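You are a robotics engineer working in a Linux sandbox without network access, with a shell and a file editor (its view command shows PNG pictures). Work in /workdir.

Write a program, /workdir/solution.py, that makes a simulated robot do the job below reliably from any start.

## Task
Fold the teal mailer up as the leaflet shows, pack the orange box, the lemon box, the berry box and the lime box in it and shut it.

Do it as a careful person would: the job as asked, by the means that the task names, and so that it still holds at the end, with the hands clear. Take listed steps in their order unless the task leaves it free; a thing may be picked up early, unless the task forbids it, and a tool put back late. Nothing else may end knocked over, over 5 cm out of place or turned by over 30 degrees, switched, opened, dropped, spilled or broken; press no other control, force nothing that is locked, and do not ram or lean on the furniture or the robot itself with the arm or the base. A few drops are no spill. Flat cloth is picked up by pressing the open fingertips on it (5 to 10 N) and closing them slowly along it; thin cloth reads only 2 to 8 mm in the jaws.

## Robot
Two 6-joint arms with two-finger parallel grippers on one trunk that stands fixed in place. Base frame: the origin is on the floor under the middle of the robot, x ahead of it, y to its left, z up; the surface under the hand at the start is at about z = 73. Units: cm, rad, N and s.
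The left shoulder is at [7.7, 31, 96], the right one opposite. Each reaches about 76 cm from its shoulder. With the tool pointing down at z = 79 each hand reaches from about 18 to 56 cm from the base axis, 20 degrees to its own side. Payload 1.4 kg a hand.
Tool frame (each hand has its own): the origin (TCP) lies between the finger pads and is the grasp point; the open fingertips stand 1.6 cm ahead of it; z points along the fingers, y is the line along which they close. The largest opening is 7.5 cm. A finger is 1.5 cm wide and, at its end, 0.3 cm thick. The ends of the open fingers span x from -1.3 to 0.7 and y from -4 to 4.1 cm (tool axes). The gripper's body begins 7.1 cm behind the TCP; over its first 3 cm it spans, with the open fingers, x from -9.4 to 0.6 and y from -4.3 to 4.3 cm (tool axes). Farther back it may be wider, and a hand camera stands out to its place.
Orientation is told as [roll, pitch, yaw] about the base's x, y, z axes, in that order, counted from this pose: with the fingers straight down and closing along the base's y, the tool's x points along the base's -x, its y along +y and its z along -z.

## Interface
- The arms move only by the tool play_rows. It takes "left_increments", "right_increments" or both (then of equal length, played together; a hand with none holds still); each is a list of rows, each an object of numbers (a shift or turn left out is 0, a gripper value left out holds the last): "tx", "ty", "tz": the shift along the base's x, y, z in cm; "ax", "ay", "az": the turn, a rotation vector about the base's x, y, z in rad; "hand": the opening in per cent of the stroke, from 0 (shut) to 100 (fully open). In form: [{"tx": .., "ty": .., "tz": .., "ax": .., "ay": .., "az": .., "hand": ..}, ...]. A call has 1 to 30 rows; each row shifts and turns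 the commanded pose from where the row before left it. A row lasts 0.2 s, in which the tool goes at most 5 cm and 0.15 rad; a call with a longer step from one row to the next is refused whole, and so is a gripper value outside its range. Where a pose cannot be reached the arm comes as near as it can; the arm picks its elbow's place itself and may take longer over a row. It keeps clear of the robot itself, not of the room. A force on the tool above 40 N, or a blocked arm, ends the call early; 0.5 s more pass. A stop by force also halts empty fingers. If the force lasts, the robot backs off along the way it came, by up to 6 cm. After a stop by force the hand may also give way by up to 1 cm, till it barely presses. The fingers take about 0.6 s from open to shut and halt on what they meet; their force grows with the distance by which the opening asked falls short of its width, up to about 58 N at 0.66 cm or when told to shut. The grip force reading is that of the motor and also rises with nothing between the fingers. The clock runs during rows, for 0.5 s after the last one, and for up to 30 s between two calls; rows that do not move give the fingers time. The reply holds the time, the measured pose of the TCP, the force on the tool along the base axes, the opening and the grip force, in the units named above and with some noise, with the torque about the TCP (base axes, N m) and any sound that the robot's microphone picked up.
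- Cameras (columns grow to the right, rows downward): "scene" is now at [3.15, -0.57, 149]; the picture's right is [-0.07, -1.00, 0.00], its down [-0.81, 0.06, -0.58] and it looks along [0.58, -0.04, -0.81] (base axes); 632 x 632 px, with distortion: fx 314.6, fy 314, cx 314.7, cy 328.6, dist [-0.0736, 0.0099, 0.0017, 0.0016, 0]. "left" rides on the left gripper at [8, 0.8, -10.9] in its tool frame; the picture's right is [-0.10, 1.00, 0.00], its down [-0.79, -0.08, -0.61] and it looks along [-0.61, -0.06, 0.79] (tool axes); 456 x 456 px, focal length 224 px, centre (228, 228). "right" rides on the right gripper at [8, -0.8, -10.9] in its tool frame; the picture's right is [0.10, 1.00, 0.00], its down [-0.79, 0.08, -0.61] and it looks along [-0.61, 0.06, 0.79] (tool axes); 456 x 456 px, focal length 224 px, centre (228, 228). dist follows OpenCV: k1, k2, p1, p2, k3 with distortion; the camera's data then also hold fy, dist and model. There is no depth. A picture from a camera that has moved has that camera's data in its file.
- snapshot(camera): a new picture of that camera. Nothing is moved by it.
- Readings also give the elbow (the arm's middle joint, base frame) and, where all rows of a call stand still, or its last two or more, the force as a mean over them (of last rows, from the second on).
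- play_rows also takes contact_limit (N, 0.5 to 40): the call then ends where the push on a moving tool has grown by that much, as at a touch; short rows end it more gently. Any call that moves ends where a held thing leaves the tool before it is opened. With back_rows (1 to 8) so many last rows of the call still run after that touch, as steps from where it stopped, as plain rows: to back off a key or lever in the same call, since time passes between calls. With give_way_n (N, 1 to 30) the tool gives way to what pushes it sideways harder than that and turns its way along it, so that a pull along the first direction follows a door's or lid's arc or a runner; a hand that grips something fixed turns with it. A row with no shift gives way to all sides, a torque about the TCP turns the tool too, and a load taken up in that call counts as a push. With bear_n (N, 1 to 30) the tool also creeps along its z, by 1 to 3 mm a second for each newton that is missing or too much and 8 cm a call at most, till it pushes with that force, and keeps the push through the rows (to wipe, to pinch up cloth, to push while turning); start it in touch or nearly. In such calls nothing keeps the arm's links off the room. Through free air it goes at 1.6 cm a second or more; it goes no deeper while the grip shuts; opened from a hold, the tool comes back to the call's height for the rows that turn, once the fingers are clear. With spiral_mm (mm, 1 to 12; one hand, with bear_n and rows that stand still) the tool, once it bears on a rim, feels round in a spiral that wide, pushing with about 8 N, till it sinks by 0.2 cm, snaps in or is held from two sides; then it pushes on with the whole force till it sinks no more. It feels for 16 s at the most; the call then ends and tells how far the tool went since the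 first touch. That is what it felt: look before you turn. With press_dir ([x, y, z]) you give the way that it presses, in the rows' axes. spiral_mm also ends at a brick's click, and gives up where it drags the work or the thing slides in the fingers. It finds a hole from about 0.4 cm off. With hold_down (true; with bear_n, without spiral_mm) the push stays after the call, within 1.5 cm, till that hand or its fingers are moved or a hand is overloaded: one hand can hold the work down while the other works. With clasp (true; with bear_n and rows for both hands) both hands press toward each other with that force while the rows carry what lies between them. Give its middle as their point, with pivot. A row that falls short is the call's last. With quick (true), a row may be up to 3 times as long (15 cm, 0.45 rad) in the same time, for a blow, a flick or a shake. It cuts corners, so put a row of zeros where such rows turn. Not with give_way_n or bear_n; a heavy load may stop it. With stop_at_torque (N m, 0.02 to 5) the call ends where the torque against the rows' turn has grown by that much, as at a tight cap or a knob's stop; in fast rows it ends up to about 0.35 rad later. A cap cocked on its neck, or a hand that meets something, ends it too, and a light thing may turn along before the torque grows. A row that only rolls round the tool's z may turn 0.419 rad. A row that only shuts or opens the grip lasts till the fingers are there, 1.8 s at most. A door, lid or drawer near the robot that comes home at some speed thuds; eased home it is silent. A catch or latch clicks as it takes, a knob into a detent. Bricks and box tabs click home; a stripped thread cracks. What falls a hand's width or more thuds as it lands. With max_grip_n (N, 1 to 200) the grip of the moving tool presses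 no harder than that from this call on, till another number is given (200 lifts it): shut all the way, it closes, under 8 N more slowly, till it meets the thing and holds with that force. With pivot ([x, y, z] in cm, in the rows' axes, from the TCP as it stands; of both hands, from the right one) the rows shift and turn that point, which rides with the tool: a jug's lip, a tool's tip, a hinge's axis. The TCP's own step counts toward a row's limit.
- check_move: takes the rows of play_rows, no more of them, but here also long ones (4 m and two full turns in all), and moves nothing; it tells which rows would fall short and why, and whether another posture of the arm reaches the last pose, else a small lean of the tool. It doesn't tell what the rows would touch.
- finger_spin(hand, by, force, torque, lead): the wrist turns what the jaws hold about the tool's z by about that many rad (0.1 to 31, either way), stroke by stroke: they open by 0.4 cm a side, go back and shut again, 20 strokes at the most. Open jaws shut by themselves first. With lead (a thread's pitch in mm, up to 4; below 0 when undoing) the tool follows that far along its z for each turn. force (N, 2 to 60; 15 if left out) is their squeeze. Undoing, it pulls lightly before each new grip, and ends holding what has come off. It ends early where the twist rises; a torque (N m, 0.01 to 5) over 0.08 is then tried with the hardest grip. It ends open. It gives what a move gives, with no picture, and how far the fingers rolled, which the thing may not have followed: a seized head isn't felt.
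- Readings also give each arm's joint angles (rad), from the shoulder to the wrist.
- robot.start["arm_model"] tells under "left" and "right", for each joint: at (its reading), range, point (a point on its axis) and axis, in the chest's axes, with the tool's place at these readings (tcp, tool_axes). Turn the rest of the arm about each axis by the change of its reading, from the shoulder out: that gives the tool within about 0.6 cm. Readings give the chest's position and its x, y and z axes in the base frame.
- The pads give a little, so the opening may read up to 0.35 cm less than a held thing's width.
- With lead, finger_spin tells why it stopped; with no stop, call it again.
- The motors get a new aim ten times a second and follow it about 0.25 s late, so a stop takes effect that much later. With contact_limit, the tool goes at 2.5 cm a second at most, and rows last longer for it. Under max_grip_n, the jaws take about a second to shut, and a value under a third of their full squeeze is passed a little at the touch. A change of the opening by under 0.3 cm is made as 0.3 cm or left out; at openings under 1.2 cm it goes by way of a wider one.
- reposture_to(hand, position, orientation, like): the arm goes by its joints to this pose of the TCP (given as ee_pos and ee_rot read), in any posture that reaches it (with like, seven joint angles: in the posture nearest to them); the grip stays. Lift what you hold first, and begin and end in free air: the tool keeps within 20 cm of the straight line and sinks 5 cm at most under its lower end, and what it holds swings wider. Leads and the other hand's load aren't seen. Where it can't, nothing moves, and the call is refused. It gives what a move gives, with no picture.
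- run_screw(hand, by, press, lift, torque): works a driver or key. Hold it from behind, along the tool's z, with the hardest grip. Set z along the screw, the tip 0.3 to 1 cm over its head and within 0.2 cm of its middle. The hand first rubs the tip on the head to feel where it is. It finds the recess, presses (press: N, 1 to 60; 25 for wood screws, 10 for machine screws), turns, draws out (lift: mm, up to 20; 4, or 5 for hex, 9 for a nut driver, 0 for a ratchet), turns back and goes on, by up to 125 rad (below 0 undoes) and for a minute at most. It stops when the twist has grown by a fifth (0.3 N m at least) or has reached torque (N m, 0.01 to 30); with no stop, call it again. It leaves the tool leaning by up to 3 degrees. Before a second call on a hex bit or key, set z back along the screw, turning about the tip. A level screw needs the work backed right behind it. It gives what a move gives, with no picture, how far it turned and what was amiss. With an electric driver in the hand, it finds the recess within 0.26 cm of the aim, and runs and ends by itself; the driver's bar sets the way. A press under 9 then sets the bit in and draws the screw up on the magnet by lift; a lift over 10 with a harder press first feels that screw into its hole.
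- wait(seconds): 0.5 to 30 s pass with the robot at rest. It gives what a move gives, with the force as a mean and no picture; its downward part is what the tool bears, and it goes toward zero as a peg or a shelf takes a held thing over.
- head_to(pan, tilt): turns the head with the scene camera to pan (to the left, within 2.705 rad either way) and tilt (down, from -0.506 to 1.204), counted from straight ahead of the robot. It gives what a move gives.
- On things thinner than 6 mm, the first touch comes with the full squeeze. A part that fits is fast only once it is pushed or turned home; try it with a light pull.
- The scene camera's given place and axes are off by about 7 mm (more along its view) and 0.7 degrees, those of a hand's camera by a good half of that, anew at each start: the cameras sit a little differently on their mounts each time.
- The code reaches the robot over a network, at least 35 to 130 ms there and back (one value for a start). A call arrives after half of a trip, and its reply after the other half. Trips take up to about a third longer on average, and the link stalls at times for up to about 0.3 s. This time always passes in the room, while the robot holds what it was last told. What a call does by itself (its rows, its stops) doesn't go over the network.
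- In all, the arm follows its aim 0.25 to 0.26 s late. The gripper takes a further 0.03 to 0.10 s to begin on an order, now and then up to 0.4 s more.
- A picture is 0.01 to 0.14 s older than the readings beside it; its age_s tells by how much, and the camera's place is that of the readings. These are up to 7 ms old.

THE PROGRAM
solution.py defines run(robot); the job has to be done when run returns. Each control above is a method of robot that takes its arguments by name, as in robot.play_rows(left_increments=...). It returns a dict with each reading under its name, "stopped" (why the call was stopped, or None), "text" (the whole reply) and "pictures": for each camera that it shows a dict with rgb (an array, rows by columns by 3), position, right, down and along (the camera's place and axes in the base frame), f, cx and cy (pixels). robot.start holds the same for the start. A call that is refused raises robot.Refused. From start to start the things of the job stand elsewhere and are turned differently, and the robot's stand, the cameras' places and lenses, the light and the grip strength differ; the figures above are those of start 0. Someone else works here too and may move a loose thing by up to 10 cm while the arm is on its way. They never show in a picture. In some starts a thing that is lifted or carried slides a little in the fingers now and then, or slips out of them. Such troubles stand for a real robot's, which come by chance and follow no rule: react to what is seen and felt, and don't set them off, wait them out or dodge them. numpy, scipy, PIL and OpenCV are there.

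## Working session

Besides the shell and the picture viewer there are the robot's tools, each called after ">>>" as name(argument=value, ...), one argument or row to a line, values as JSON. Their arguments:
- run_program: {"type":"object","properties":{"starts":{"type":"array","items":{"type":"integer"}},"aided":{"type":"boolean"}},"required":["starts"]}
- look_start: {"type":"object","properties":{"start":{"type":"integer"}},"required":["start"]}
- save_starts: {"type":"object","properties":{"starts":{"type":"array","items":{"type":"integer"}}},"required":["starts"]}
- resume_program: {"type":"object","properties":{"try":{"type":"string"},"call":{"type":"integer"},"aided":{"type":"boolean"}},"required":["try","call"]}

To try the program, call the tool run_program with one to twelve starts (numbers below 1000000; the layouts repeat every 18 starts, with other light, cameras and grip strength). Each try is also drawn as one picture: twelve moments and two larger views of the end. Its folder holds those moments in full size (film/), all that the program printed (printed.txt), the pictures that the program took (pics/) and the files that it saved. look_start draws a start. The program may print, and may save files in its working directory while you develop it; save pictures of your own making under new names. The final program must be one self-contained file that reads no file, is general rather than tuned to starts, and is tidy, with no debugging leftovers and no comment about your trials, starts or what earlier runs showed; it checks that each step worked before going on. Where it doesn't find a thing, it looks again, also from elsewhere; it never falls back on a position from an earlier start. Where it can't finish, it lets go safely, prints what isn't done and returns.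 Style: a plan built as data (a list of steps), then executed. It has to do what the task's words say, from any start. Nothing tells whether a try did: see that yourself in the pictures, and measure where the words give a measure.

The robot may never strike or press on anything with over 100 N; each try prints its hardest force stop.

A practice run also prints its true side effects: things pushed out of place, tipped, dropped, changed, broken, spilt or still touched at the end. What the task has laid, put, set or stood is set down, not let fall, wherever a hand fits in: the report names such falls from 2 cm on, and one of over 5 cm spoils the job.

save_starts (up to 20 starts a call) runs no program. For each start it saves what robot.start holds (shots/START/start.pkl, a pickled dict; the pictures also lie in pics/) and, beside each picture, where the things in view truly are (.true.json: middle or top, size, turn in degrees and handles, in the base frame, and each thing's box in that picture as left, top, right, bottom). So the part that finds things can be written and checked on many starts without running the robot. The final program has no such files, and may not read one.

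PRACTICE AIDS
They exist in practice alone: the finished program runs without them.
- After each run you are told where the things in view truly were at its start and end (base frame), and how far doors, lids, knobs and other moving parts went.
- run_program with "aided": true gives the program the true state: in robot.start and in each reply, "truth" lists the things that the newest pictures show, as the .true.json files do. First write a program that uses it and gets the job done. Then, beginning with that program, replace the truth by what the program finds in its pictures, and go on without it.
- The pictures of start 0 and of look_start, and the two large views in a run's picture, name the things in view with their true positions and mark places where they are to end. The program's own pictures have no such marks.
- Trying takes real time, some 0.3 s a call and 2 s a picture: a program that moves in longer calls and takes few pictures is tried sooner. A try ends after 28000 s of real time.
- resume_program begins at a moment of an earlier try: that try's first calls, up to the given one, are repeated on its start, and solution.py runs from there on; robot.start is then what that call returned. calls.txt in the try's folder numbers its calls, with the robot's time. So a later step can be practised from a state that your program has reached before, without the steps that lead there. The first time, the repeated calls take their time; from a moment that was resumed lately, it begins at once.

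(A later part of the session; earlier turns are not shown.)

View /workdir/pics/a.png

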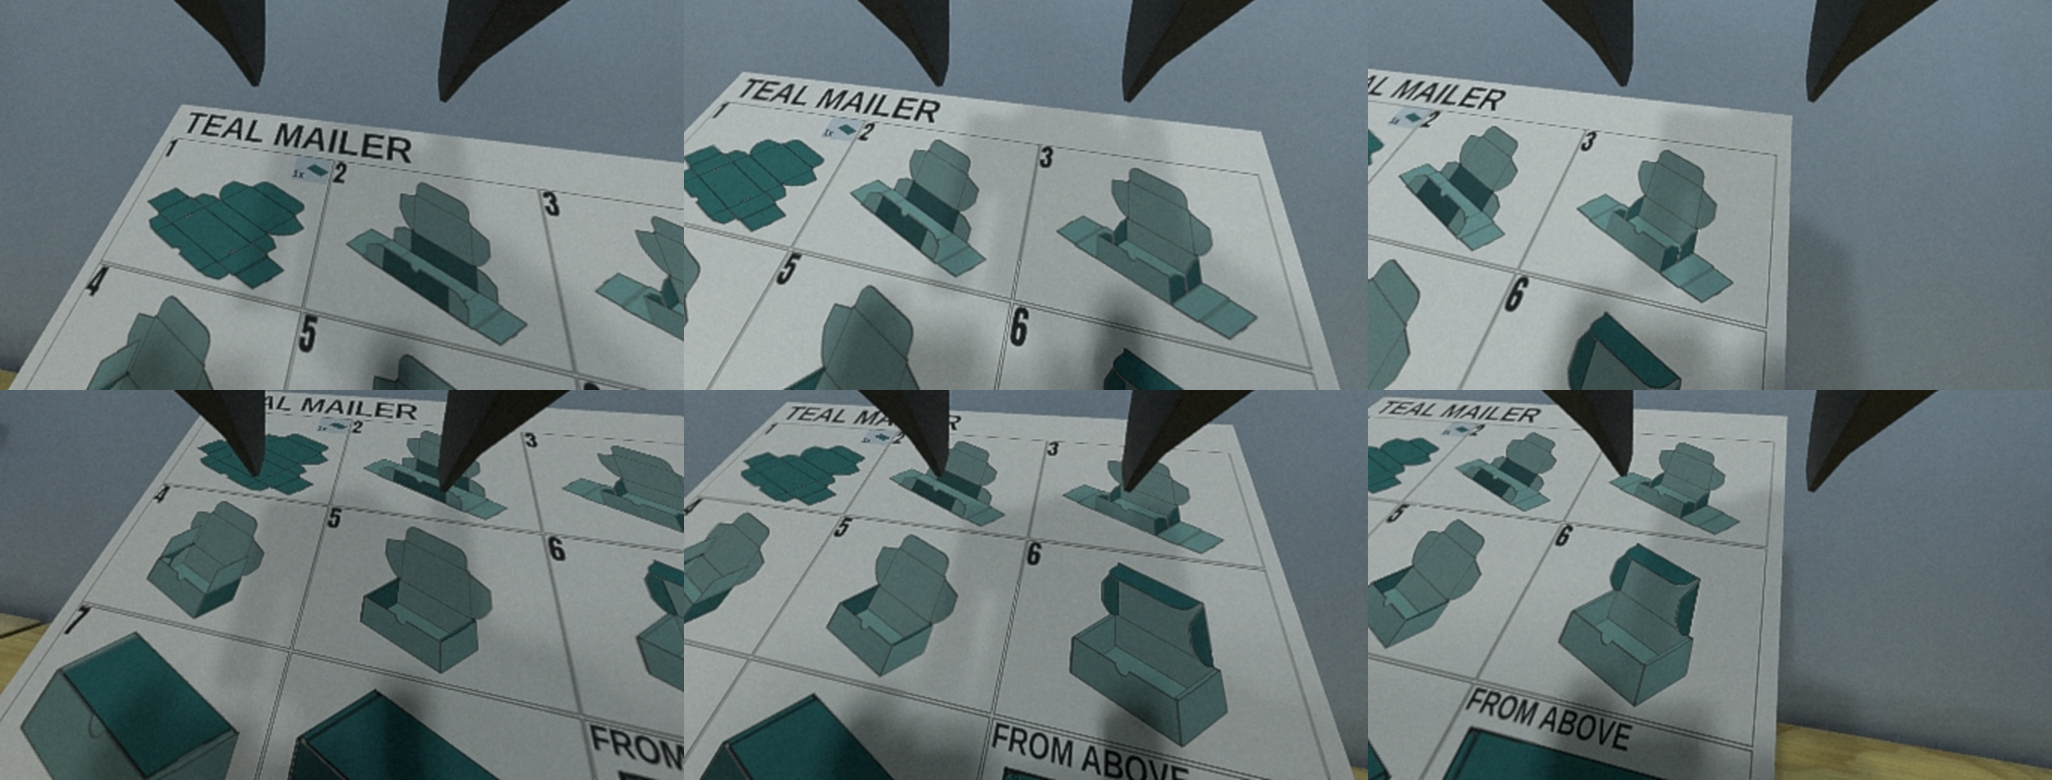

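```bash
cd /workdir && pip list 2>/dev/null | head -30; which gcc g++ cc ffmpeg; cat > dev/dims.py <<'EOF'
import json, numpy as np, collections
acc=collections.defaultdict(list)
for s in range(18):
    seen={}
    for c in ['scene','left','right']:
        for t in json.load(open(f'shots/{s}/pics/000_{c}.true.json'))['things']:
            seen[t['name']]=t
    m=seen['teal mailer']; a=np.radians(m['yaw']); c=np.array(m['centre'][:2])
    R=np.array([[np.cos(a),np.sin(a)],[-np.sin(a),np.cos(a)]])
    for n,t in seen.items():
        if n.startswith('teal mailer '):
            for k in('centre','pivot','top'):
                if k in t: acc[n,k].append(R@(np.array(t[k][:2])-c))
            if 'handles' in t: acc[n,'handle'].append(R@(np.array(t['handles'][0][:2])-c))
for k in sorted(acc): print(k,len(acc[k]),np.round(np.mean(acc[k],0),2),np.round(np.std(acc[k],0),2))
EOF
python3 dev/dims.py
cat > dev/util.py <<'EOF'
import json, numpy as np, cv2
from PIL import Image
def load(path):
    d=json.load(open(path[:-4]+'.json'))
    d={k:(np.array(v,float) if isinstance(v,list) else v) for k,v in d.items()}
    d['rgb']=np.array(Image.open(path).convert('RGB'))
    return d
def proj(pic,P):
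    R=np.array([pic['right'],pic['down'],pic['along']]); q=(np.asarray(P,float)-pic['position'])@R.T
    x=q[...,0]/q[...,2]; y=q[...,1]/q[...,2]
    if 'dist' in pic:
        k1,k2,p1,p2,k3=pic['dist']; r2=x*x+y*y; g=1+k1*r2+k2*r2*r2+k3*r2**3
        x,y=x*g+2*p1*x*y+p2*(r2+2*x*x), y*g+p1*(r2+2*y*y)+2*p2*x*y
    return np.stack([pic['f']*x+pic['cx'],pic.get('fy',pic['f'])*y+pic['cy']],-1)
def rect(pic,c,yaw,u=(-21,21),v=(-13,27),res=0.05,z=73.2):
    U,V=np.meshgrid(np.arange(u[0],u[1],res),np.arange(v[1],v[0],-res))
    a=np.radians(yaw)
    P=np.stack([c[0]+U*np.cos(a)-V*np.sin(a),c[1]+U*np.sin(a)+V*np.cos(a),U*0+z],-1)
    p=proj(pic,P).astype(np.float32)
    return cv2.remap(pic['rgb'],p[...,0],p[...,1],cv2.INTER_CUBIC)
EOF
python3 -c "
import sys; sys.path.insert(0,'dev')
from util import *
import glob
print(sorted(glob.glob('runs/003_start9/pics/*scene.png')))
a=rect(load('runs/003_start9/pics/020_right.png'),(28,-2.5),-90,res=0.045)
b=rect(load(sorted(glob.glob('runs/002_start0/pics/*scene.png'))[-1]),(37.1,-0.8),-73,res=0.045)
Image.fromarray(np.hstack([a,b])).save('pics/a.png')
"
```

```text
('teal mailer back wall', 'centre') 10 [0.02 7.4 ] [0.07 0.04]
('teal mailer back wall', 'pivot') 10 [-0.02  4.89] [0.06 0.04]
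('teal mailer front wall', 'centre') 13 [-0.02 -7.37] [0.05 0.04]
('teal mailer front wall', 'pivot') 13 [-0.02 -4.89] [0.04 0.03]
('teal mailer inside', 'top') 18 [-0.01  0.39] [0.05 0.03]
('teal mailer left back ear', 'centre') 8 [-10.14   7.23] [0.06 0.07]
('teal mailer left back ear', 'handle') 8 [-11.74   6.85] [0.07 0.07]
('teal mailer left back ear', 'pivot') 8 [-8.04  7.44] [0.07 0.06]
('teal mailer left front ear', 'centre') 11 [-10.17  -7.21] [0.04 0.07]
('teal mailer left front ear', 'handle') 11 [-11.76  -6.84] [0.04 0.07]
('teal mailer left front ear', 'pivot') 11 [-8.06 -7.44] [0.05 0.06]
('teal mailer left inner wall', 'centre') 10 [-16.21   0.04] [0.03 0.1 ]
('teal mailer left inner wall', 'handle') 10 [-17.91   0.03] [0.03 0.1 ]
('teal mailer left inner wall', 'pivot') 10 [-1.378e+01  1.000e-02] [0.03 0.08]
('teal mailer left lid wing', 'centre') 6 [-9.27 14.84] [0.07 0.03]
('teal mailer left lid wing', 'handle') 6 [-10.84  15.85] [0.06 0.05]
('teal mailer left lid wing', 'pivot') 6 [-7.44 14.61] [0.06 0.04]
('teal mailer left outer wall', 'centre') 11 [-1.08e+01  1.00e-02] [0.04 0.06]
('teal mailer left outer wall', 'pivot') 11 [-8.28  0.01] [0.04 0.04]
('teal mailer left wall top', 'centre') 10 [-1.354e+01 -1.000e-02] [0.03 0.06]
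('teal mailer left wall top', 'pivot') 10 [-13.29   0.  ] [0.03 0.08]
('teal mailer lid', 'centre') 8 [ 0.   14.67] [0.08 0.03]
('teal mailer lid', 'pivot') 8 [0.   9.89] [0.06 0.06]
('teal mailer right back ear', 'centre') 7 [10.14  7.21] [0.05 0.05]
('teal mailer right back ear', 'handle') 7 [11.76  6.8 ] [0.04 0.06]
('teal mailer right back ear', 'pivot') 7 [8.05 7.43] [0.02 0.05]
('teal mailer right front ear', 'centre') 13 [10.12 -7.24] [0.05 0.06]
('teal mailer right front ear', 'handle') 13 [11.74 -6.85] [0.05 0.07]
('teal mailer right front ear', 'pivot') 13 [ 8.03 -7.46] [0.05 0.06]
('teal mailer right inner wall', 'centre') 12 [16.19 -0.02] [0.05 0.08]
('teal mailer right inner wall', 'handle') 12 [ 1.788e+01 -1.000e-02] [0.06 0.11]
('teal mailer right inner wall', 'pivot') 12 [13.74 -0.  ] [0.05 0.08]
('teal mailer right lid wing', 'centre') 4 [ 9.29 14.81] [0.02 0.06]
('teal mailer right lid wing', 'handle') 4 [10.88 15.82] [0.05 0.06]
('teal mailer right lid wing', 'pivot') 4 [ 7.47 14.58] [0.06 0.06]
('teal mailer right outer wall', 'centre') 12 [10.8  0. ] [0.04 0.07]
('teal mailer right outer wall', 'pivot') 12 [ 8.27 -0.  ] [0.04 0.05]
('teal mailer right wall top', 'centre') 13 [ 1.353e+01 -1.000e-02] [0.04 0.08]
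('teal mailer right wall top', 'pivot') 13 [13.29 -0.02] [0.06 0.08]
('teal mailer tuck flap', 'centre') 1 [-1.000e-02  2.168e+01] [0. 0.]
('teal mailer tuck flap', 'handle') 1 [1.000e-02 2.309e+01] [0. 0.]
('teal mailer tuck flap', 'pivot') 1 [-0.   19.47] [0. 0.]
['runs/003_start9/pics/000_scene.png', 'runs/003_start9/pics/029_scene.png']which: no gcc in (/usr/local/sbin:/usr/local/bin:/usr/sbin:/usr/bin:/sbin:/bin)
which: no g++ in (/usr/local/sbin:/usr/local/bin:/usr/sbin:/usr/bin:/sbin:/bin)
which: no cc in (/usr/local/sbin:/usr/local/bin:/usr/sbin:/usr/bin:/sbin:/bin)
which: no ffmpeg in (/usr/local/sbin:/usr/local/bin:/usr/sbin:/usr/bin:/sbin:/bin)
```

View /workdir/pics/a.png

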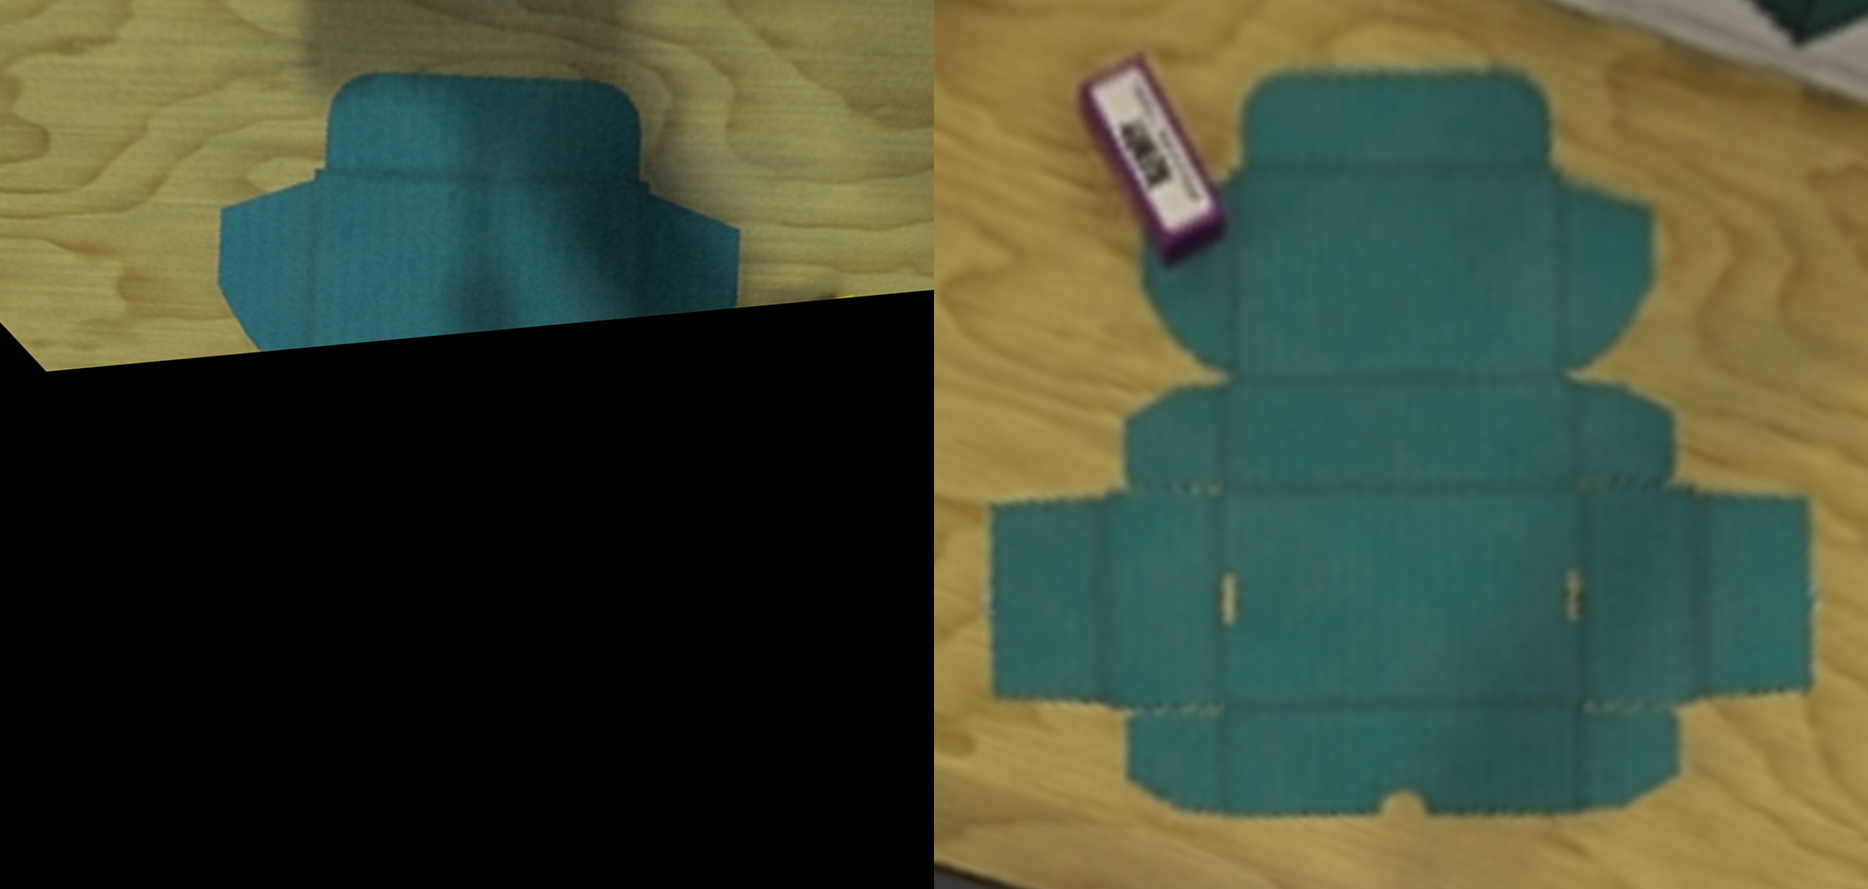

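```bash
cd /workdir && cat > dev/lib0.py <<'EOF'
import numpy as np, time, cv2, pickle
from scipy.spatial.transform import Rotation as Rot
R0=np.diag([-1.,1,-1])
def rpy(r): return Rot.from_euler('xyz',r).as_matrix()@R0
def torpy(R): return Rot.from_matrix(R@R0).as_euler('xyz')
def rv(v): return Rot.from_rotvec(v).as_matrix()
def logR(R): return Rot.from_matrix(R).as_rotvec()
class Kin:
    def __init__(s,st,h):
        m=st['arm_model'][h]; k=[0,1,3,4,5,6]
        s.q0=np.array(m['at'])[k]; s.rng=np.array(m['range'])[k]
        c=np.array([0,0,96.])
        s.pt=np.array(m['point'])[k]+c; s.ax=np.array(m['axis'])[k]; s.ax/=np.linalg.norm(s.ax,axis=1)[:,None]
        s.p0=np.array(m['tcp'])+c; s.R0=rpy(st[h+'_ee_rot'])
    def fk(s,q,full=False):
        R=np.eye(3); t=np.zeros(3); P=[];A=[]
        for i in range(6):
            P.append(R@s.pt[i]+t); A.append(R@s.ax[i])
            Ri=cv2.Rodrigues(s.ax[i]*(q[i]-s.q0[i]))[0]
            t=t+R@(s.pt[i]-Ri@s.pt[i]); R=R@Ri
        p=R@s.p0+t
        if full: return p,R@s.R0,np.array(P),np.array(A)
        return p,R@s.R0
    def jac(s,q):
        p,R,P,A=s.fk(q,True)
        return np.vstack([np.cross(A,p-P).T,A.T])
    def ik(s,p,R,q=None,n=40):
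        q=np.array([0.5 if s.pt[0][1]<0 else 0.5,0.5,1.6,1.0,1.57,0.]) if q is None else np.array(q,float)
        for i in range(n):
            pp,RR,P,A=s.fk(q,True)
            e=np.r_[p-pp,20*cv2.Rodrigues(R@RR.T)[0].ravel()]
            if np.linalg.norm(e)<0.01: break
            J=np.vstack([np.cross(A,pp-P).T,20*A.T])
            dq=np.linalg.solve(J.T@J+1.0*np.eye(6),J.T@e)
            dq*=min(1,0.4/np.abs(dq).max())
            q=np.clip(q+dq,s.rng[:,0],s.rng[:,1])
        return q,np.linalg.norm(e)
class Rig:
    def __init__(s,robot):
        s.r=robot; s.last=st=robot.start; s.log=[]
        s.cmd={h:[np.array(st[h+'_ee_pos']),rpy(st[h+'_ee_rot'])] for h in('left','right')}
    def pos(s,h): return np.array(s.last[h+'_ee_pos'])
    def rot(s,h): return rpy(s.last[h+'_ee_rot'])
    def note(s,h,tag=''):
        r=s.last
        print(tag,h,'t%.1f'%r['time_s'],'cmd',np.round(s.cmd[h][0],2),'err',np.round(s.pos(h)-s.cmd[h][0],2),'rot',np.round(np.degrees(logR(s.rot(h)@s.cmd[h][1].T)),1),'F',r[h+'_contact_force'],'open',r[h+'_opening'],r['stopped'] or '',r.get('sound',''))
        s.log.append((tag,h,s.cmd[h][0].copy(),s.cmd[h][1].copy(),{k:v for k,v in r.items() if k not in('pictures','text')}))
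    def go(s,h,p,R=None,hand=None,v=3.0,w=0.12,tag='go',**kw):
        if R is None: R=s.cmd[h][1]
        p=np.array(p,float); d=p-s.cmd[h][0]; r_=logR(R@s.cmd[h][1].T)
        n=int(max(1,np.ceil(np.linalg.norm(d)/v),np.ceil(np.linalg.norm(r_)/w)))
        row=dict(zip(['tx','ty','tz','ax','ay','az'],map(float,np.r_[d,r_]/n)))
        if hand is not None: row['hand']=hand
        while n>0:
            s.last=s.r.play_rows(**{h+'_increments':[row]*min(n,30)},**kw); n-=30
        s.cmd[h]=[p,R]
        s.note(h,tag)
        return s.last
    def snap(s,c,name=None):
        r=s.r.snapshot(camera=c); pic=r['pictures'][c]
        s.log.append(('snap',c,pic,{k:v for k,v in s.last.items() if k not in('pictures','text')},r.get('truth')))
        return pic
    def save(s): pickle.dump(s.log,open('log.pkl','wb'))
EOF
cat > dev/e1.py <<'EOF'
def run(robot):
    g=Rig(robot); t0=time.time()
    g.go('left',[25,35,100],rpy([0,0,0]),hand=0)
    g.go('right',[28,-35,100],rpy([0,0,0]),hand=0)
    g.snap('scene')
    print('T',time.time()-t0)
    for h,sg in(('right',-1),('left',1)):
        for p,r in (([34,0,92],[0,0,0]),([30,8*sg,85],[0,0,0]),([42,8*sg,85],[0,-0.2,0]),([28,12*sg,85],[0,0,sg*1.0]),([38,2*sg,84],[0,0,-sg*1.2]),([40,-3*sg,84],[-0.5*sg,0,-sg*1.0]),([30,0,84],[0,0.4,0]),([36,0,84],[-0.6*sg,0,0])):
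            g.go(h,p,rpy(r)); g.snap(h)
        print('T',time.time()-t0)
        if h=='right':
            g.go(h,[35,-5,85],rpy([0,0,0]))
            for ax in range(3):
                for d in [0.3]*6+[-0.3]*12+[0.3]*6:
                    p=g.cmd[h][0].copy(); p[ax]+=d; g.go(h,p,tag='step%d'%ax)
            print('T',time.time()-t0)
        g.go(h,[28,35*sg,100],rpy([0,0,0]))
    # look at the right gripper from the left camera
    for yaw,hand in((0,0),(0,100),(1.57,0),(1.57,100)):
        g.go('right',[34,-6,90],rpy([0,0,yaw]),hand=hand)
        g.go('left',[26,12,98],rv([-1.1,0,0])@rpy([0,0,-1.57]),hand=100)
        g.snap('left'); 
    g.snap('scene')
    print('T',time.time()-t0)
    g.save()
EOF
cat dev/lib0.py dev/e1.py > solution.py
```

```text
(no output)
```

>>> run_program(
  starts=[0],
  aided=true,
)

```text
start 0: the program ran to its end; ended at 126 s after 123 calls; force stops 0; side effects: none; picture: runs/004_start0/film.png
truly, at the start (base frame, cm): teal mailer middle [37.1, -0.8, 73.1], turned -73.0 degrees; orange box middle [58.7, 29.6, 73.9], turned -70.0 degrees; teal mailer inside top [37.4, -0.7, 73.2], turned -73.0 degrees; lemon box middle [55.3, -36.3, 73.9], turned -177.0 degrees; berry box middle [52.1, 15.4, 74.1], turned 45.0 degrees; lime box middle [53.8, -25.6, 73.9], turned -147.0 degrees; teal mailer right front ear middle [33.1, -12.6, 73.1], turned to -0.0 degrees (shut 90.0, open 0.0); teal mailer right inner wall middle [41.8, -16.3, 73.1], turned to -0.0 degrees (shut 90.0, open 0.0); teal mailer right wall top middle [41.1, -13.7, 73.1], turned to -0.0 degrees (shut 90.0, open 0.0); teal mailer right outer wall middle [40.2, -11.1, 73.1], turned to -0.0 degrees (shut 90.0, open 0.0); teal mailer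 right back ear middle [47.0, -8.3, 73.1], turned to 0.0 degrees (shut 90.0, open 0.0); teal mailer front wall middle [30.0, -2.9, 73.1], turned to -0.0 degrees (shut 90.0, open 0.0); teal mailer back wall middle [44.1, 1.4, 73.1], turned to -0.0 degrees (shut 90.0, open 0.0); mill crank middle [44.0, 50.3, 76.1], turned -90.0 degrees; teal mailer right lid wing middle [54.0, -5.3, 73.1], turned to 0.0 degrees (shut 90.0, open 0.0); ring burr middle [38.5, 58.5, 74.3], turned -120.0 degrees
truly, at the end (base frame, cm): teal mailer middle [37.1, -0.8, 73.1], turned -73.0 degrees; orange box middle [58.7, 29.6, 73.9], turned -70.0 degrees; teal mailer inside top [37.4, -0.7, 73.2], turned -73.0 degrees; lemon box middle [55.3, -36.3, 73.9], turned -177.0 degrees; berry box middle [52.1, 15.4, 74.1], turned 45.0 degrees; lime box middle [53.8, -25.6, 73.9], turned -147.0 degrees; teal mailer right front ear middle [33.1, -12.6, 73.1], turned to -0.0 degrees (shut 90.0, open 0.0); teal mailer front wall middle [30.0, -2.9, 73.1], turned to -0.0 degrees (shut 90.0, open 0.0); teal mailer right outer wall middle [40.2, -11.1, 73.1], turned to -0.0 degrees (shut 90.0, open 0.0); teal mailer right wall top middle [41.1, -13.7, 73.1], turned to -0.0 degrees (shut 90.0, open 0.0); teal mailer right inner wall middle [41.8, -16.3, 73.1], turned to -0.0 degrees (shut 90.0, open 0.0); teal mailer right back ear middle [47.0, -8.3, 73.1], turned to 0.0 degrees (shut 90.0, open 0.0); teal mailer back wall middle [44.1, 1.4, 73.1], turned to -0.0 degrees (shut 90.0, open 0.0); teal mailer left front ear middle [27.2, 6.8, 73.1], turned to -0.0 degrees (shut 90.0, open 0.0); teal mailer left outer wall middle [33.9, 9.5, 73.1], turned to 0.0 degrees (shut 90.0, open 0.0); teal mailer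 left wall top middle [33.1, 12.2, 73.1], turned to 0.0 degrees (shut 90.0, open 0.0)
truly, parts that move: teal mailer right front ear turns from 90 (shut) to 0 (open) degrees: -0 at the start, -0 to -0 on the way, -0 at the end; teal mailer right inner wall turns from 90 (shut) to 0 (open) degrees: -0 at the start, -0 to -0 on the way, -0 at the end; teal mailer right wall top turns from 90 (shut) to 0 (open) degrees: -0 at the start, -0 to -0 on the way, -0 at the end; teal mailer right outer wall turns from 90 (shut) to 0 (open) degrees: -0 at the start, -0 to -0 on the way, -0 at the end; teal mailer right back ear turns from 90 (shut) to 0 (open) degrees: 0 at the start, 0 to 0 on the way, 0 at the end; teal mailer front wall turns from 90 (shut) to 0 (open) degrees: -0 at the start, -0 to -0 on the way, -0 at the end; teal mailer back wall turns from 90 (shut) to 0 (open) degrees: -0 at the start, -0 to -0 on the way, -0 at the end; teal mailer right lid wing turns from 90 (shut) to 0 (open) degrees: 0 at the start, 0 to 0 on the way, 0 at the end
2 right t81.5 cmd [35.  -5.  84.1] err [-0.91 -1.93 -0.24] rot [-10.5   1.1   4.2] F [-0.6, -0.6, -0.5] open 0.0  
step2 right t82.3 cmd [35.  -5.  84.4] err [-1.02 -2.01 -0.37] rot [-10.8   1.3   4.3] F [-0.7, -2.2, -1.3] open 0.0  
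step2 right t83.1 cmd [35.  -5.  84.7] err [-1.1  -2.08 -0.53] rot [-10.9   1.5   4.3] F [-0.5, -0.2, -1.4] open 0.0  
step2 right t83.9 cmd [35. -5. 85.] err [-1.07 -2.05 -0.58] rot [-11.1   1.6   4.3] F [-1.3, -1.0, -1.0] open 0.0  
T 46.590567111968994
go right t86.9 cmd [ 28. -35. 100.] err [-0.76 -1.68 -0.53] rot [-10.5   1.5   4.2] F [0.5, 0.5, -1.4] open 0.0  
go left t90.1 cmd [34.  0. 92.] err [0.   0.2  0.26] rot [-0.3  0.  -0.1] F [-3.1, 4.1, -1.5] open 0.0  
go left t91.7 cmd [30.  8. 85.] err [-0.11 -0.18 -0.33] rot [ 0.3  0.8 -0. ] F [2.4, -1.7, 0.1] open 0.0  
go left t93.2 cmd [42.  8. 85.] err [-0.39 -0.02  0.21] rot [-0.4  0.3  0.2] F [-4.3, 1.8, 0.8] open 0.0  
go left t96.0 cmd [28. 12. 85.] err [ 0.09  0.11 -0.24] rot [ 0.5  0.3 -0.4] F [-0.2, -1.2, 0.5] open 0.0  
go left t100.5 cmd [38.  2. 84.] err [0.15 0.09 0.22] rot [-0.1 -0.2  0.6] F [-4.0, 3.0, -0.3] open 0.0  
go left t102.0 cmd [40. -3. 84.] err [-0.72  1.74  0.71] rot [  4.6 -10.9  -4.6] F [-1.3, 1.1, 0.7] open 0.0  
go left t104.8 cmd [30.  0. 84.] err [-0.71  1.82 -0.5 ] rot [ 8.   1.2 -8.1] F [4.7, -3.6, -0.8] open 0.0  
go left t106.7 cmd [36.  0. 84.] err [-0.88  1.85 -0.5 ] rot [11.8 -1.  -3.9] F [3.6, -2.0, -0.6] open 0.0  
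T 60.16123962402344
go left t110.2 cmd [ 28.  35. 100.] err [-0.89  1.69 -0.52] rot [10.3  1.5 -3.9] F [0.1, 0.3, -1.2] open 0.0  
go right t113.0 cmd [34. -6. 90.] err [-0.75 -2.12 -0.03] rot [-10.7   0.2   4.3] F [-3.0, -3.0, -0.9] open 0.0  
go left t116.9 cmd [26. 12. 98.] err [-0.58  2.    0.27] rot [ 1.6 -8.9  8.5] F [-1.1, -0.1, 1.5] open 7.5  
go right t118.2 cmd [34. -6. 90.] err [-0.75 -1.97 -0.09] rot [-10.7   0.4   4.2] F [-1.7, -2.4, -0.5] open 7.46  
go left t119.0 cmd [26. 12. 98.] err [-0.59  2.    0.25] rot [ 1.6 -8.8  8.4] F [-0.4, 0.6, 0.7] open 7.5  
go right t122.7 cmd [34. -6. 90.] err [-0.65 -1.94 -0.26] rot [ -1.6 -10.5   3.8] F [2.4, 3.5, 0.4] open 0.0  
go left t123.5 cmd [26. 12. 98.] err [-0.63  2.    0.22] rot [ 1.6 -8.8  8.4] F [0.4, 1.1, 1.7] open 7.5  
go right t124.8 cmd [34. -6. 90.] err [-0.77 -1.89 -0.35] rot [ -1.5 -10.4   4.2] F [1.9, 1.8, -0.1] open 7.5  
go left t125.6 cmd [26. 12. 98.] err [-0.64  2.    0.21] rot [ 1.6 -8.7  8.4] F [0.3, 0.9, 1.8] open 7.5  
T 72.50795078277588
```

```bash
cd /workdir && R=$(ls -d runs/* | tail -1); ls $R; grep -v step $R/printed.txt | cut -c1-150; grep step $R/printed.txt | sed 's/.*err//; s/rot.*F//; s/open.*//' | tr -s ' ' | pr -3 -t -w 150
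```

```text
calls.txt
film
film.png
log.pkl
pics
printed.txt
solution.py
go left t1.4 cmd [ 25.  35. 100.] err [0.29 0.24 0.01] rot [ 0.4 -0.1 -0.1] F [0.8, -0.4, -0.5] open 0.0  
go right t3.4 cmd [ 28. -35. 100.] err [ 0.13  0.15 -0.24] rot [ 0.   0.2 -0.1] F [0.3, 0.2, -0.7] open 0.0  
T 1.9972589015960693
go right t6.8 cmd [34.  0. 92.] err [-0.12 -0.16  0.22] rot [0.7 0.  0.1] F [-3.4, -3.3, -1.4] open 0.0  
go right t8.3 cmd [30. -8. 85.] err [-0.23  0.19 -0.28] rot [-0.1  0.9  0. ] F [1.8, 2.1, 1.3] open 0.0  
go right t9.9 cmd [42. -8. 85.] err [-0.51  0.06  0.07] rot [ 0.5  0.5 -0.1] F [-3.4, -2.0, -0.8] open 0.0  
go right t12.4 cmd [ 28. -12.  85.] err [-0.01  0.03 -0.26] rot [-0.5  0.3  0.5] F [2.1, 0.8, 0.0] open 0.0  
go right t17.0 cmd [38. -2. 84.] err [ 0.1  -0.06  0.28] rot [ 0.3 -0.3 -0.9] F [-4.2, -3.6, -0.3] open 0.0  
go right t18.5 cmd [40.  3. 84.] err [-0.43 -1.52 -0.04] rot [ -4.2 -11.2   4.7] F [-1.7, -1.5, -0.1] open 0.0  
go right t21.3 cmd [30.  0. 84.] err [-0.7  -1.87 -0.63] rot [-8.2  1.2  8. ] F [3.9, 1.9, -0.9] open 0.0  
go right t23.4 cmd [36.  0. 84.] err [-0.89 -1.9  -0.46] rot [-11.7  -0.9   3.9] F [4.1, 2.6, -0.9] open 0.0  
T 17.29540991783142
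go right t25.2 cmd [35. -5. 85.] err [-0.84 -1.98  0.24] rot [-10.1   0.8   4.3] F [-2.5, -2.0, -0.6] open 0.0  
T 46.590567111968994
go right t86.9 cmd [ 28. -35. 100.] err [-0.76 -1.68 -0.53] rot [-10.5   1.5   4.2] F [0.5, 0.5, -1.4] open 0.0  
go left t90.1 cmd [34.  0. 92.] err [0.   0.2  0.26] rot [-0.3  0.  -0.1] F [-3.1, 4.1, -1.5] open 0.0  
go left t91.7 cmd [30.  8. 85.] err [-0.11 -0.18 -0.33] rot [ 0.3  0.8 -0. ] F [2.4, -1.7, 0.1] open 0.0  
go left t93.2 cmd [42.  8. 85.] err [-0.39 -0.02  0.21] rot [-0.4  0.3  0.2] F [-4.3, 1.8, 0.8] open 0.0  
go left t96.0 cmd [28. 12. 85.] err [ 0.09  0.11 -0.24] rot [ 0.5  0.3 -0.4] F [-0.2, -1.2, 0.5] open 0.0  
go left t100.5 cmd [38.  2. 84.] err [0.15 0.09 0.22] rot [-0.1 -0.2  0.6] F [-4.0, 3.0, -0.3] open 0.0  
go left t102.0 cmd [40. -3. 84.] err [-0.72  1.74  0.71] rot [  4.6 -10.9  -4.6] F [-1.3, 1.1, 0.7] open 0.0  
go left t104.8 cmd [30.  0. 84.] err [-0.71  1.82 -0.5 ] rot [ 8.   1.2 -8.1] F [4.7, -3.6, -0.8] open 0.0  
go left t106.7 cmd [36.  0. 84.] err [-0.88  1.85 -0.5 ] rot [11.8 -1.  -3.9] F [3.6, -2.0, -0.6] open 0.0  
T 60.16123962402344
go left t110.2 cmd [ 28.  35. 100.] err [-0.89  1.69 -0.52] rot [10.3  1.5 -3.9] F [0.1, 0.3, -1.2] open 0.0  
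go right t113.0 cmd [34. -6. 90.] err [-0.75 -2.12 -0.03] rot [-10.7   0.2   4.3] F [-3.0, -3.0, -0.9] open 0.0  
go left t116.9 cmd [26. 12. 98.] err [-0.58  2.    0.27] rot [ 1.6 -8.9  8.5] F [-1.1, -0.1, 1.5] open 7.5  
go right t118.2 cmd [34. -6. 90.] err [-0.75 -1.97 -0.09] rot [-10.7   0.4   4.2] F [-1.7, -2.4, -0.5] open 7.46  
go left t119.0 cmd [26. 12. 98.] err [-0.59  2.    0.25] rot [ 1.6 -8.8  8.4] F [-0.4, 0.6, 0.7] open 7.5  
go right t122.7 cmd [34. -6. 90.] err [-0.65 -1.94 -0.26] rot [ -1.6 -10.5   3.8] F [2.4, 3.5, 0.4] open 0.0  
go left t123.5 cmd [26. 12. 98.] err [-0.63  2.    0.22] rot [ 1.6 -8.8  8.4] F [0.4, 1.1, 1.7] open 7.5  
go right t124.8 cmd [34. -6. 90.] err [-0.77 -1.89 -0.35] rot [ -1.5 -10.4   4.2] F [1.9, 1.8, -0.1] open 7.5  
go left t125.6 cmd [26. 12. 98.] err [-0.64  2.    0.21] rot [ 1.6 -8.7  8.4] F [0.3, 0.9, 1.8] open 7.5  
T 72.50795078277588
 [-0.97 -1.89 0.23] [-4.0, -3.1, 0.4]		   [-1.03 -1.71 0.15] [-0.7, -0.9, 0.0]		     [-0.93 -1.95 0.06] [-2.3, -1.1, -1.0]
 [-1.01 -1.78 0.16] [-2.8, -2.3, -0.5]		   [-0.94 -1.93 0.11] [-2.2, -1.5, 0.0]		     [-0.94 -1.96 -0.03] [-1.7, -1.7, -0.1]
 [-1.06 -1.72 0.14] [-2.0, -2.5, 0.1]		   [-0.88 -1.96 0.17] [-3.0, -3.6, -1.0]	     [-0.9 -2. -0.14] [-2.2, -2.1, 0.3]
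 [-1.03 -1.72 0.22] [-3.3, -1.1, -0.4]		   [-0.89 -1.9 0.15] [-3.1, -2.9, -0.2]		     [-0.96 -2.01 -0.29] [-0.7, -0.9, 0.7]
 [-1.03 -1.69 0.22] [-2.8, -2.0, 0.0]		   [-0.84 -1.93 0.16] [-1.7, -2.6, -0.4]	     [-0.98 -2. -0.35] [-2.3, -2.6, -1.3]
 [-1.01 -1.67 0.11] [-2.5, -2.0, 0.4]		   [-0.86 -1.96 0.15] [-3.5, -2.6, 0.6]		     [-0.99 -2.01 -0.42] [-1.2, -1.0, -1.8]
 [-0.76 -1.6 0.13] [-0.7, -0.6, -0.1]		   [-0.78 -1.69 0.17] [0.9, 0.9, 0.5]		     [-0.95 -2.01 -0.15] [0.3, 0.1, -0.1]
 [-0.8 -1.75 -0.1 ] [2.0, 0.5, -0.1]		   [-0.86 -1.67 0.03] [1.5, 1.5, 1.2]		     [-0.85 -1.89 0.08] [-1.4, -0.4, 0.0]
 [-0.9 -1.96 -0.35] [2.8, 0.7, 0.5]		   [-1. -1.69 -0.17] [1.6, 2.2, 0.4]		     [-0.77 -1.84 0.3 ] [0.6, 0.2, 0.7]
 [-0.93 -2.02 -0.41] [3.2, 2.0, 0.1]		   [-1.08 -1.75 -0.44] [2.7, 2.3, -0.5]		     [-0.72 -1.79 0.4 ] [0.8, 0.4, 0.5]
 [-0.91 -2. -0.36] [3.3, 1.3, 0.0]		   [-1.04 -1.72 -0.41] [1.4, 3.1, -0.5]		     [-0.7 -1.8 0.52] [0.5, -0.1, 0.6]
 [-0.89 -2.04 -0.38] [1.7, 2.1, -0.2]		   [-1.15 -1.71 -0.36] [-0.6, 0.9, -0.6]	     [-0.65 -1.75 0.63] [0.2, 0.5, 0.7]
 [-0.84 -1.98 -0.36] [1.3, 0.5, -0.3]		   [-1.12 -1.7 -0.44] [1.8, 1.5, 0.0]		     [-0.72 -1.82 0.61] [-1.3, -1.1, 0.8]
 [-0.81 -2.02 -0.4 ] [2.2, 1.7, -0.2]		   [-1.08 -1.66 -0.38] [1.7, 2.3, -0.4]		     [-0.64 -1.71 0.59] [1.1, 1.2, 1.0]
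 [-0.87 -1.98 -0.3 ] [2.1, 1.5, -0.5]		   [-1.11 -1.65 -0.34] [3.7, 3.5, -0.3]		     [-0.66 -1.71 0.57] [0.5, 0.8, 1.2]
 [-0.86 -1.96 -0.33] [2.2, 2.1, -0.3]		   [-1.13 -1.65 -0.32] [1.4, 1.6, 0.8]		     [-0.69 -1.77 0.48] [0.7, 0.3, 1.3]
 [-0.87 -2. -0.37] [1.9, 1.7, -0.1]		   [-1.13 -1.63 -0.35] [2.1, 1.6, -0.1]		     [-0.67 -1.71 0.57] [1.7, 1.3, 1.2]
 [-0.84 -2.04 -0.33] [2.0, 1.8, -0.2]		   [-1.12 -1.63 -0.37] [1.6, 1.9, 0.2]		     [-0.71 -1.75 0.56] [0.2, 0.1, 1.2]
 [-1.14 -2.06 -0.35] [-0.3, -0.6, -1.7]		   [-1.21 -1.84 -0.35] [0.9, -0.2, -1.1]	     [-0.73 -1.77 0.29] [-1.4, -1.6, 0.0]
 [-1.15 -1.96 -0.2 ] [-0.5, -1.3, -0.5]		   [-1.23 -2.07 -0.35] [-1.0, -1.2, -0.5]	     [-0.77 -1.84 0.01] [-1.0, -0.9, 0.0]
 [-1.06 -1.71 0.06] [-2.5, -0.9, 0.2]		   [-0.93 -2.01 -0.09] [-2.0, -2.1, -1.5]	     [-0.91 -1.93 -0.24] [-0.6, -0.6, -0.5]
 [-1.03 -1.66 0.15] [-2.7, -1.5, 0.1]		   [-0.93 -1.97 0.12] [-2.0, -1.4, -0.2]	     [-1.02 -2.01 -0.37] [-0.7, -2.2, -1.3]
 [-1.07 -1.72 0.09] [-2.2, -2.6, 0.6]		   [-0.9 -1.98 0.12] [-3.4, -2.5, -0.9]		     [-1.1 -2.08 -0.53] [-0.5, -0.2, -1.4]
 [-1.05 -1.62 0.16] [-1.7, -1.7, -0.3]		   [-0.82 -2. 0.22] [-2.5, -1.5, 0.9]		     [-1.07 -2.05 -0.58] [-1.3, -1.0, -1.0]
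```

```bash
cd /workdir && R=$(ls -d runs/* | tail -1); python3 -c "
import pickle,numpy as np
from PIL import Image
L=pickle.load(open('$R/log.pkl','rb'))
S=[l for l in L if l[0]=='snap']
print([l[1] for l in S])
W=Image.new('RGB',(456*4,456*2))
for i,l in enumerate(S[-5:-1]+[S[1],S[2],S[4],S[7]]):
    W.paste(Image.fromarray(l[2]['rgb']).rotate(180),((i%4)*456,(i//4)*456))
W.save('pics/a.png')
for l in L:
    if l[0]=='go' and l[1]=='right' and 16<l[4]['time_s']<19: print(l[4])
"
```

```text
['scene', 'right', 'right', 'right', 'right', 'right', 'right', 'right', 'right', 'left', 'left', 'left', 'left', 'left', 'left', 'left', 'left', 'left', 'left', 'left', 'left', 'scene']
{'stopped': None, 'time_s': 17.0, 'left_ee_pos': [25.24, 35.16, 99.98], 'left_ee_rot': [0.007, 0.0, -0.004], 'left_contact_force': [0.6, 0.2, 1.2], 'left_wrist_torque': [0.04, -0.02, -0.05], 'left_opening': 0.0, 'left_gripper_force': 44.8, 'left_joint angles': [-0.209, -0.113, 0.0, 1.855, 1.4, 1.578, -0.213], 'left_elbow': [5.0, 29.78, 122.17], 'right_ee_pos': [38.1, -2.06, 84.28], 'right_ee_rot': [-0.003, -0.007, 1.185], 'right_contact_force': [-4.2, -3.6, -0.3], 'right_wrist_torque': [0.03, -0.02, -0.01], 'right_opening': 0.0, 'right_gripper_force': 44.0, 'right_joint angles': [0.759, 0.841, 0.0, 1.18, 1.114, 1.571, -0.426], 'right_elbow': [21.7, -15.09, 113.62], "right joints allow a turn about the tool's z of": [2.618, -1.571], 'chest position': [-0.01, 0.02, 95.98], 'chest axes': [[1.0, 0.0, 0.0], [0.0, 1.0, 0.0], [0.0, 0.0, 1.0]], 'head pan, tilt': [-0.073, 0.946], 'truth': [{'name': 'teal mailer', 'centre': [37.1, -0.8, 73.1], 'size': [16.5, 9.8, 0.2], 'yaw': -73.0, 'tilt': 0, 'foot_top_z': [73.0, 73.2]}, {'name': 'orange box', 'centre': [58.7, 29.6, 73.9], 'size': [8.2, 3.2, 1.8], 'yaw':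 -70.0, 'tilt': 0, 'foot_top_z': [73.0, 74.8]}, {'name': 'teal mailer inside', 'top': [37.4, -0.7, 73.2], 'size': [12.6, 7.2], 'yaw': -73.0}, {'name': 'lemon box', 'centre': [55.3, -36.3, 73.9], 'size': [8.2, 3.2, 1.8], 'yaw': -177.0, 'tilt': 0, 'foot_top_z': [73.0, 74.8]}, {'name': 'berry box', 'centre': [52.1, 15.4, 74.1], 'size': [8.2, 3.2, 1.8], 'yaw': 45.0, 'tilt': 2, 'foot_top_z': [73.0, 75.1]}, {'name': 'lime box', 'centre': [53.8, -25.6, 73.9], 'size': [8.2, 3.2, 1.8], 'yaw': -147.0, 'tilt': 0, 'foot_top_z': [73.0, 74.8]}, {'name': 'teal mailer back wall', 'centre': [44.1, 1.4, 73.1], 'moves': 'turns', 'axis': [0.29, -0.96, 0.0], 'pivot': [41.7, 0.7, 73.1], 'now': -0.0, 'shut_open': [90.0, 0.0]}, {'name': 'teal mailer front wall', 'centre': [30.0, -2.9, 73.1], 'moves': 'turns', 'axis': [-0.29, 0.96, 0.0], 'pivot': [32.4, -2.2, 73.1], 'now': -0.0, 'shut_open': [90.0, 0.0]}, {'name': 'teal mailer right outer wall', 'centre': [40.2, -11.1, 73.1], 'moves': 'turns', 'axis': [-0.96, -0.29, 0.0], 'pivot': [39.5, -8.7, 73.1], 'now': -0.0, 'shut_open': [90.0, 0.0]}, {'name': 'teal mailer right back ear', 'centre': [47.0, -8.3, 73.1], 'handles': [[47.1, -10.0, 73.1]], 'moves': 'turns', 'axis': [-0.96, -0.29, 0.0], 'pivot': [46.6, -6.3, 73.1], 'now': 0.0, 'shut_open': [90.0, 0.0]}, {'name': 'teal mailer right front ear', 'centre': [33.1, -12.6, 73.1], 'handles': [[34.0, -14.0, 73.1]], 'moves': 'turns', 'axis': [-0.96, -0.29, 0.0], 'pivot': [32.3, -10.7, 73.1], 'now': -0.0, 'shut_open': [90.0, 0.0]}, {'name': 'teal mailer right wall top', 'centre': [41.1, -13.7, 73.1], 'moves': 'turns', 'axis': [-0.96, -0.29, 0.0], 'pivot': [41.0, -13.5, 73.1], 'now': -0.0, 'shut_open': [90.0, 0.0]}, {'name': 'teal mailer left outer wall', 'centre': [33.9, 9.5, 73.1], 'moves': 'turns', 'axis':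 [0.96, 0.29, 0.0], 'pivot': [34.6, 7.1, 73.1], 'now': 0.0, 'shut_open': [90.0, 0.0]}, {'name': 'teal mailer right inner wall', 'centre': [41.8, -16.3, 73.1], 'handles': [[42.3, -17.9, 73.1]], 'moves': 'turns', 'axis': [-0.96, -0.29, 0.0], 'pivot': [41.1, -13.9, 73.1], 'now': -0.0, 'shut_open': [90.0, 0.0]}, {'name': 'teal mailer left back ear', 'centre': [41.0, 11.0, 73.1], 'handles': [[40.2, 12.5, 73.1]], 'moves': 'turns', 'axis': [0.96, 0.29, 0.0], 'pivot': [41.8, 9.1, 73.1], 'now': 0.0, 'shut_open': [90.0, 0.0]}, {'name': 'teal mailer lid', 'centre': [51.1, 3.6, 73.1], 'moves': 'turns', 'axis': [0.29, -0.96, 0.0], 'pivot': [46.5, 2.1, 73.1], 'now': -0.0, 'shut_open': [90.0, 0.0]}]}
{'stopped': None, 'time_s': 18.5, 'left_ee_pos': [25.23, 35.16, 99.98], 'left_ee_rot': [0.007, 0.002, -0.004], 'left_contact_force': [1.1, 0.5, 1.6], 'left_wrist_torque': [-0.01, -0.01, 0.0], 'left_opening': 0.0, 'left_gripper_force': 44.6, 'left_joint angles': [-0.209, -0.113, 0.0, 1.855, 1.4, 1.578, -0.213], 'left_elbow': [5.0, 29.78, 122.17], 'right_ee_pos': [39.57, 1.48, 83.96], 'right_ee_rot': [0.295, -0.035, 1.086], 'right_contact_force': [-1.7, -1.5, -0.1], 'right_wrist_torque': [0.03, -0.08, 0.01], 'right_opening': 0.0, 'right_gripper_force': 44.0, 'right_joint angles': [0.688, 1.223, 0.0, 0.492, 1.511, 1.286, -0.414], 'right_elbow': [26.68, -13.0, 105.0], 'right hand out of reach, approached as far as the arm can': 'row 4 (row 4: joint 4 at its end (1 is at the shoulder); short by 1.1 cm and 0.087 rad)', "right joints allow a turn about the tool's z of": [2.443, -1.571], 'chest position': [-0.01, 0.02, 95.98], 'chest axes': [[1.0, 0.0, 0.0], [0.0, 1.0, 0.0], [0.0, 0.0, 1.0]], 'head pan, tilt': [-0.073, 0.946], 'truth': [{'name': 'teal mailer', 'centre': [37.1, -0.8, 73.1], 'size':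 [16.5, 9.8, 0.2], 'yaw': -73.0, 'tilt': 0, 'foot_top_z': [73.0, 73.2]}, {'name': 'orange box', 'centre': [58.7, 29.6, 73.9], 'size': [8.2, 3.2, 1.8], 'yaw': -70.0, 'tilt': 0, 'foot_top_z': [73.0, 74.8]}, {'name': 'teal mailer inside', 'top': [37.4, -0.7, 73.2], 'size': [12.6, 7.2], 'yaw': -73.0}, {'name': 'lemon box', 'centre': [55.3, -36.3, 73.9], 'size': [8.2, 3.2, 1.8], 'yaw': -177.0, 'tilt': 0, 'foot_top_z': [73.0, 74.8]}, {'name': 'berry box', 'centre': [52.1, 15.4, 74.1], 'size': [8.2, 3.2, 1.8], 'yaw': 45.0, 'tilt': 2, 'foot_top_z': [73.0, 75.1]}, {'name': 'lime box', 'centre': [53.8, -25.6, 73.9], 'size': [8.2, 3.2, 1.8], 'yaw': -147.0, 'tilt': 0, 'foot_top_z': [73.0, 74.8]}, {'name': 'teal mailer back wall', 'centre': [44.1, 1.4, 73.1], 'moves': 'turns', 'axis': [0.29, -0.96, 0.0], 'pivot': [41.7, 0.7, 73.1], 'now': -0.0, 'shut_open': [90.0, 0.0]}, {'name': 'teal mailer front wall', 'centre': [30.0, -2.9, 73.1], 'moves': 'turns', 'axis': [-0.29, 0.96, 0.0], 'pivot': [32.4, -2.2, 73.1], 'now': -0.0, 'shut_open': [90.0, 0.0]}, {'name': 'teal mailer left back ear', 'centre': [41.0, 11.0, 73.1], 'handles': [[40.2, 12.5, 73.1]], 'moves': 'turns', 'axis': [0.96, 0.29, 0.0], 'pivot': [41.8, 9.1, 73.1], 'now': 0.0, 'shut_open': [90.0, 0.0]}, {'name': 'teal mailer left outer wall', 'centre': [33.9, 9.5, 73.1], 'moves': 'turns', 'axis': [0.96, 0.29, 0.0], 'pivot': [34.6, 7.1, 73.1], 'now': 0.0, 'shut_open': [90.0, 0.0]}, {'name': 'teal mailer right back ear', 'centre': [47.0, -8.3, 73.1], 'handles': [[47.1, -10.0, 73.1]], 'moves': 'turns', 'axis': [-0.96, -0.29, 0.0], 'pivot': [46.6, -6.3, 73.1], 'now': 0.0, 'shut_open': [90.0, 0.0]}, {'name': 'teal mailer lid', 'centre': [51.1, 3.6, 73.1], 'moves': 'turns', 'axis': [0.29, -0.96, 0.0], 'pivot': [46.5, 2.1, 73.1], 'now':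 -0.0, 'shut_open': [90.0, 0.0]}, {'name': 'teal mailer right outer wall', 'centre': [40.2, -11.1, 73.1], 'moves': 'turns', 'axis': [-0.96, -0.29, 0.0], 'pivot': [39.5, -8.7, 73.1], 'now': -0.0, 'shut_open': [90.0, 0.0]}, {'name': 'teal mailer left wall top', 'centre': [33.1, 12.2, 73.1], 'moves': 'turns', 'axis': [0.96, 0.29, 0.0], 'pivot': [33.2, 11.9, 73.1], 'now': 0.0, 'shut_open': [90.0, 0.0]}, {'name': 'teal mailer left front ear', 'centre': [27.2, 6.8, 73.1], 'handles': [[27.1, 8.4, 73.1]], 'moves': 'turns', 'axis': [0.96, 0.29, 0.0], 'pivot': [27.6, 4.7, 73.1], 'now': -0.0, 'shut_open': [90.0, 0.0]}, {'name': 'teal mailer left lid wing', 'centre': [48.5, 12.5, 73.1], 'handles': [[49.0, 14.3, 73.1]], 'moves': 'turns', 'axis': [0.96, 0.29, 0.0], 'pivot': [48.8, 10.6, 73.1], 'now': -0.0, 'shut_open': [90.0, 0.0]}]}
```

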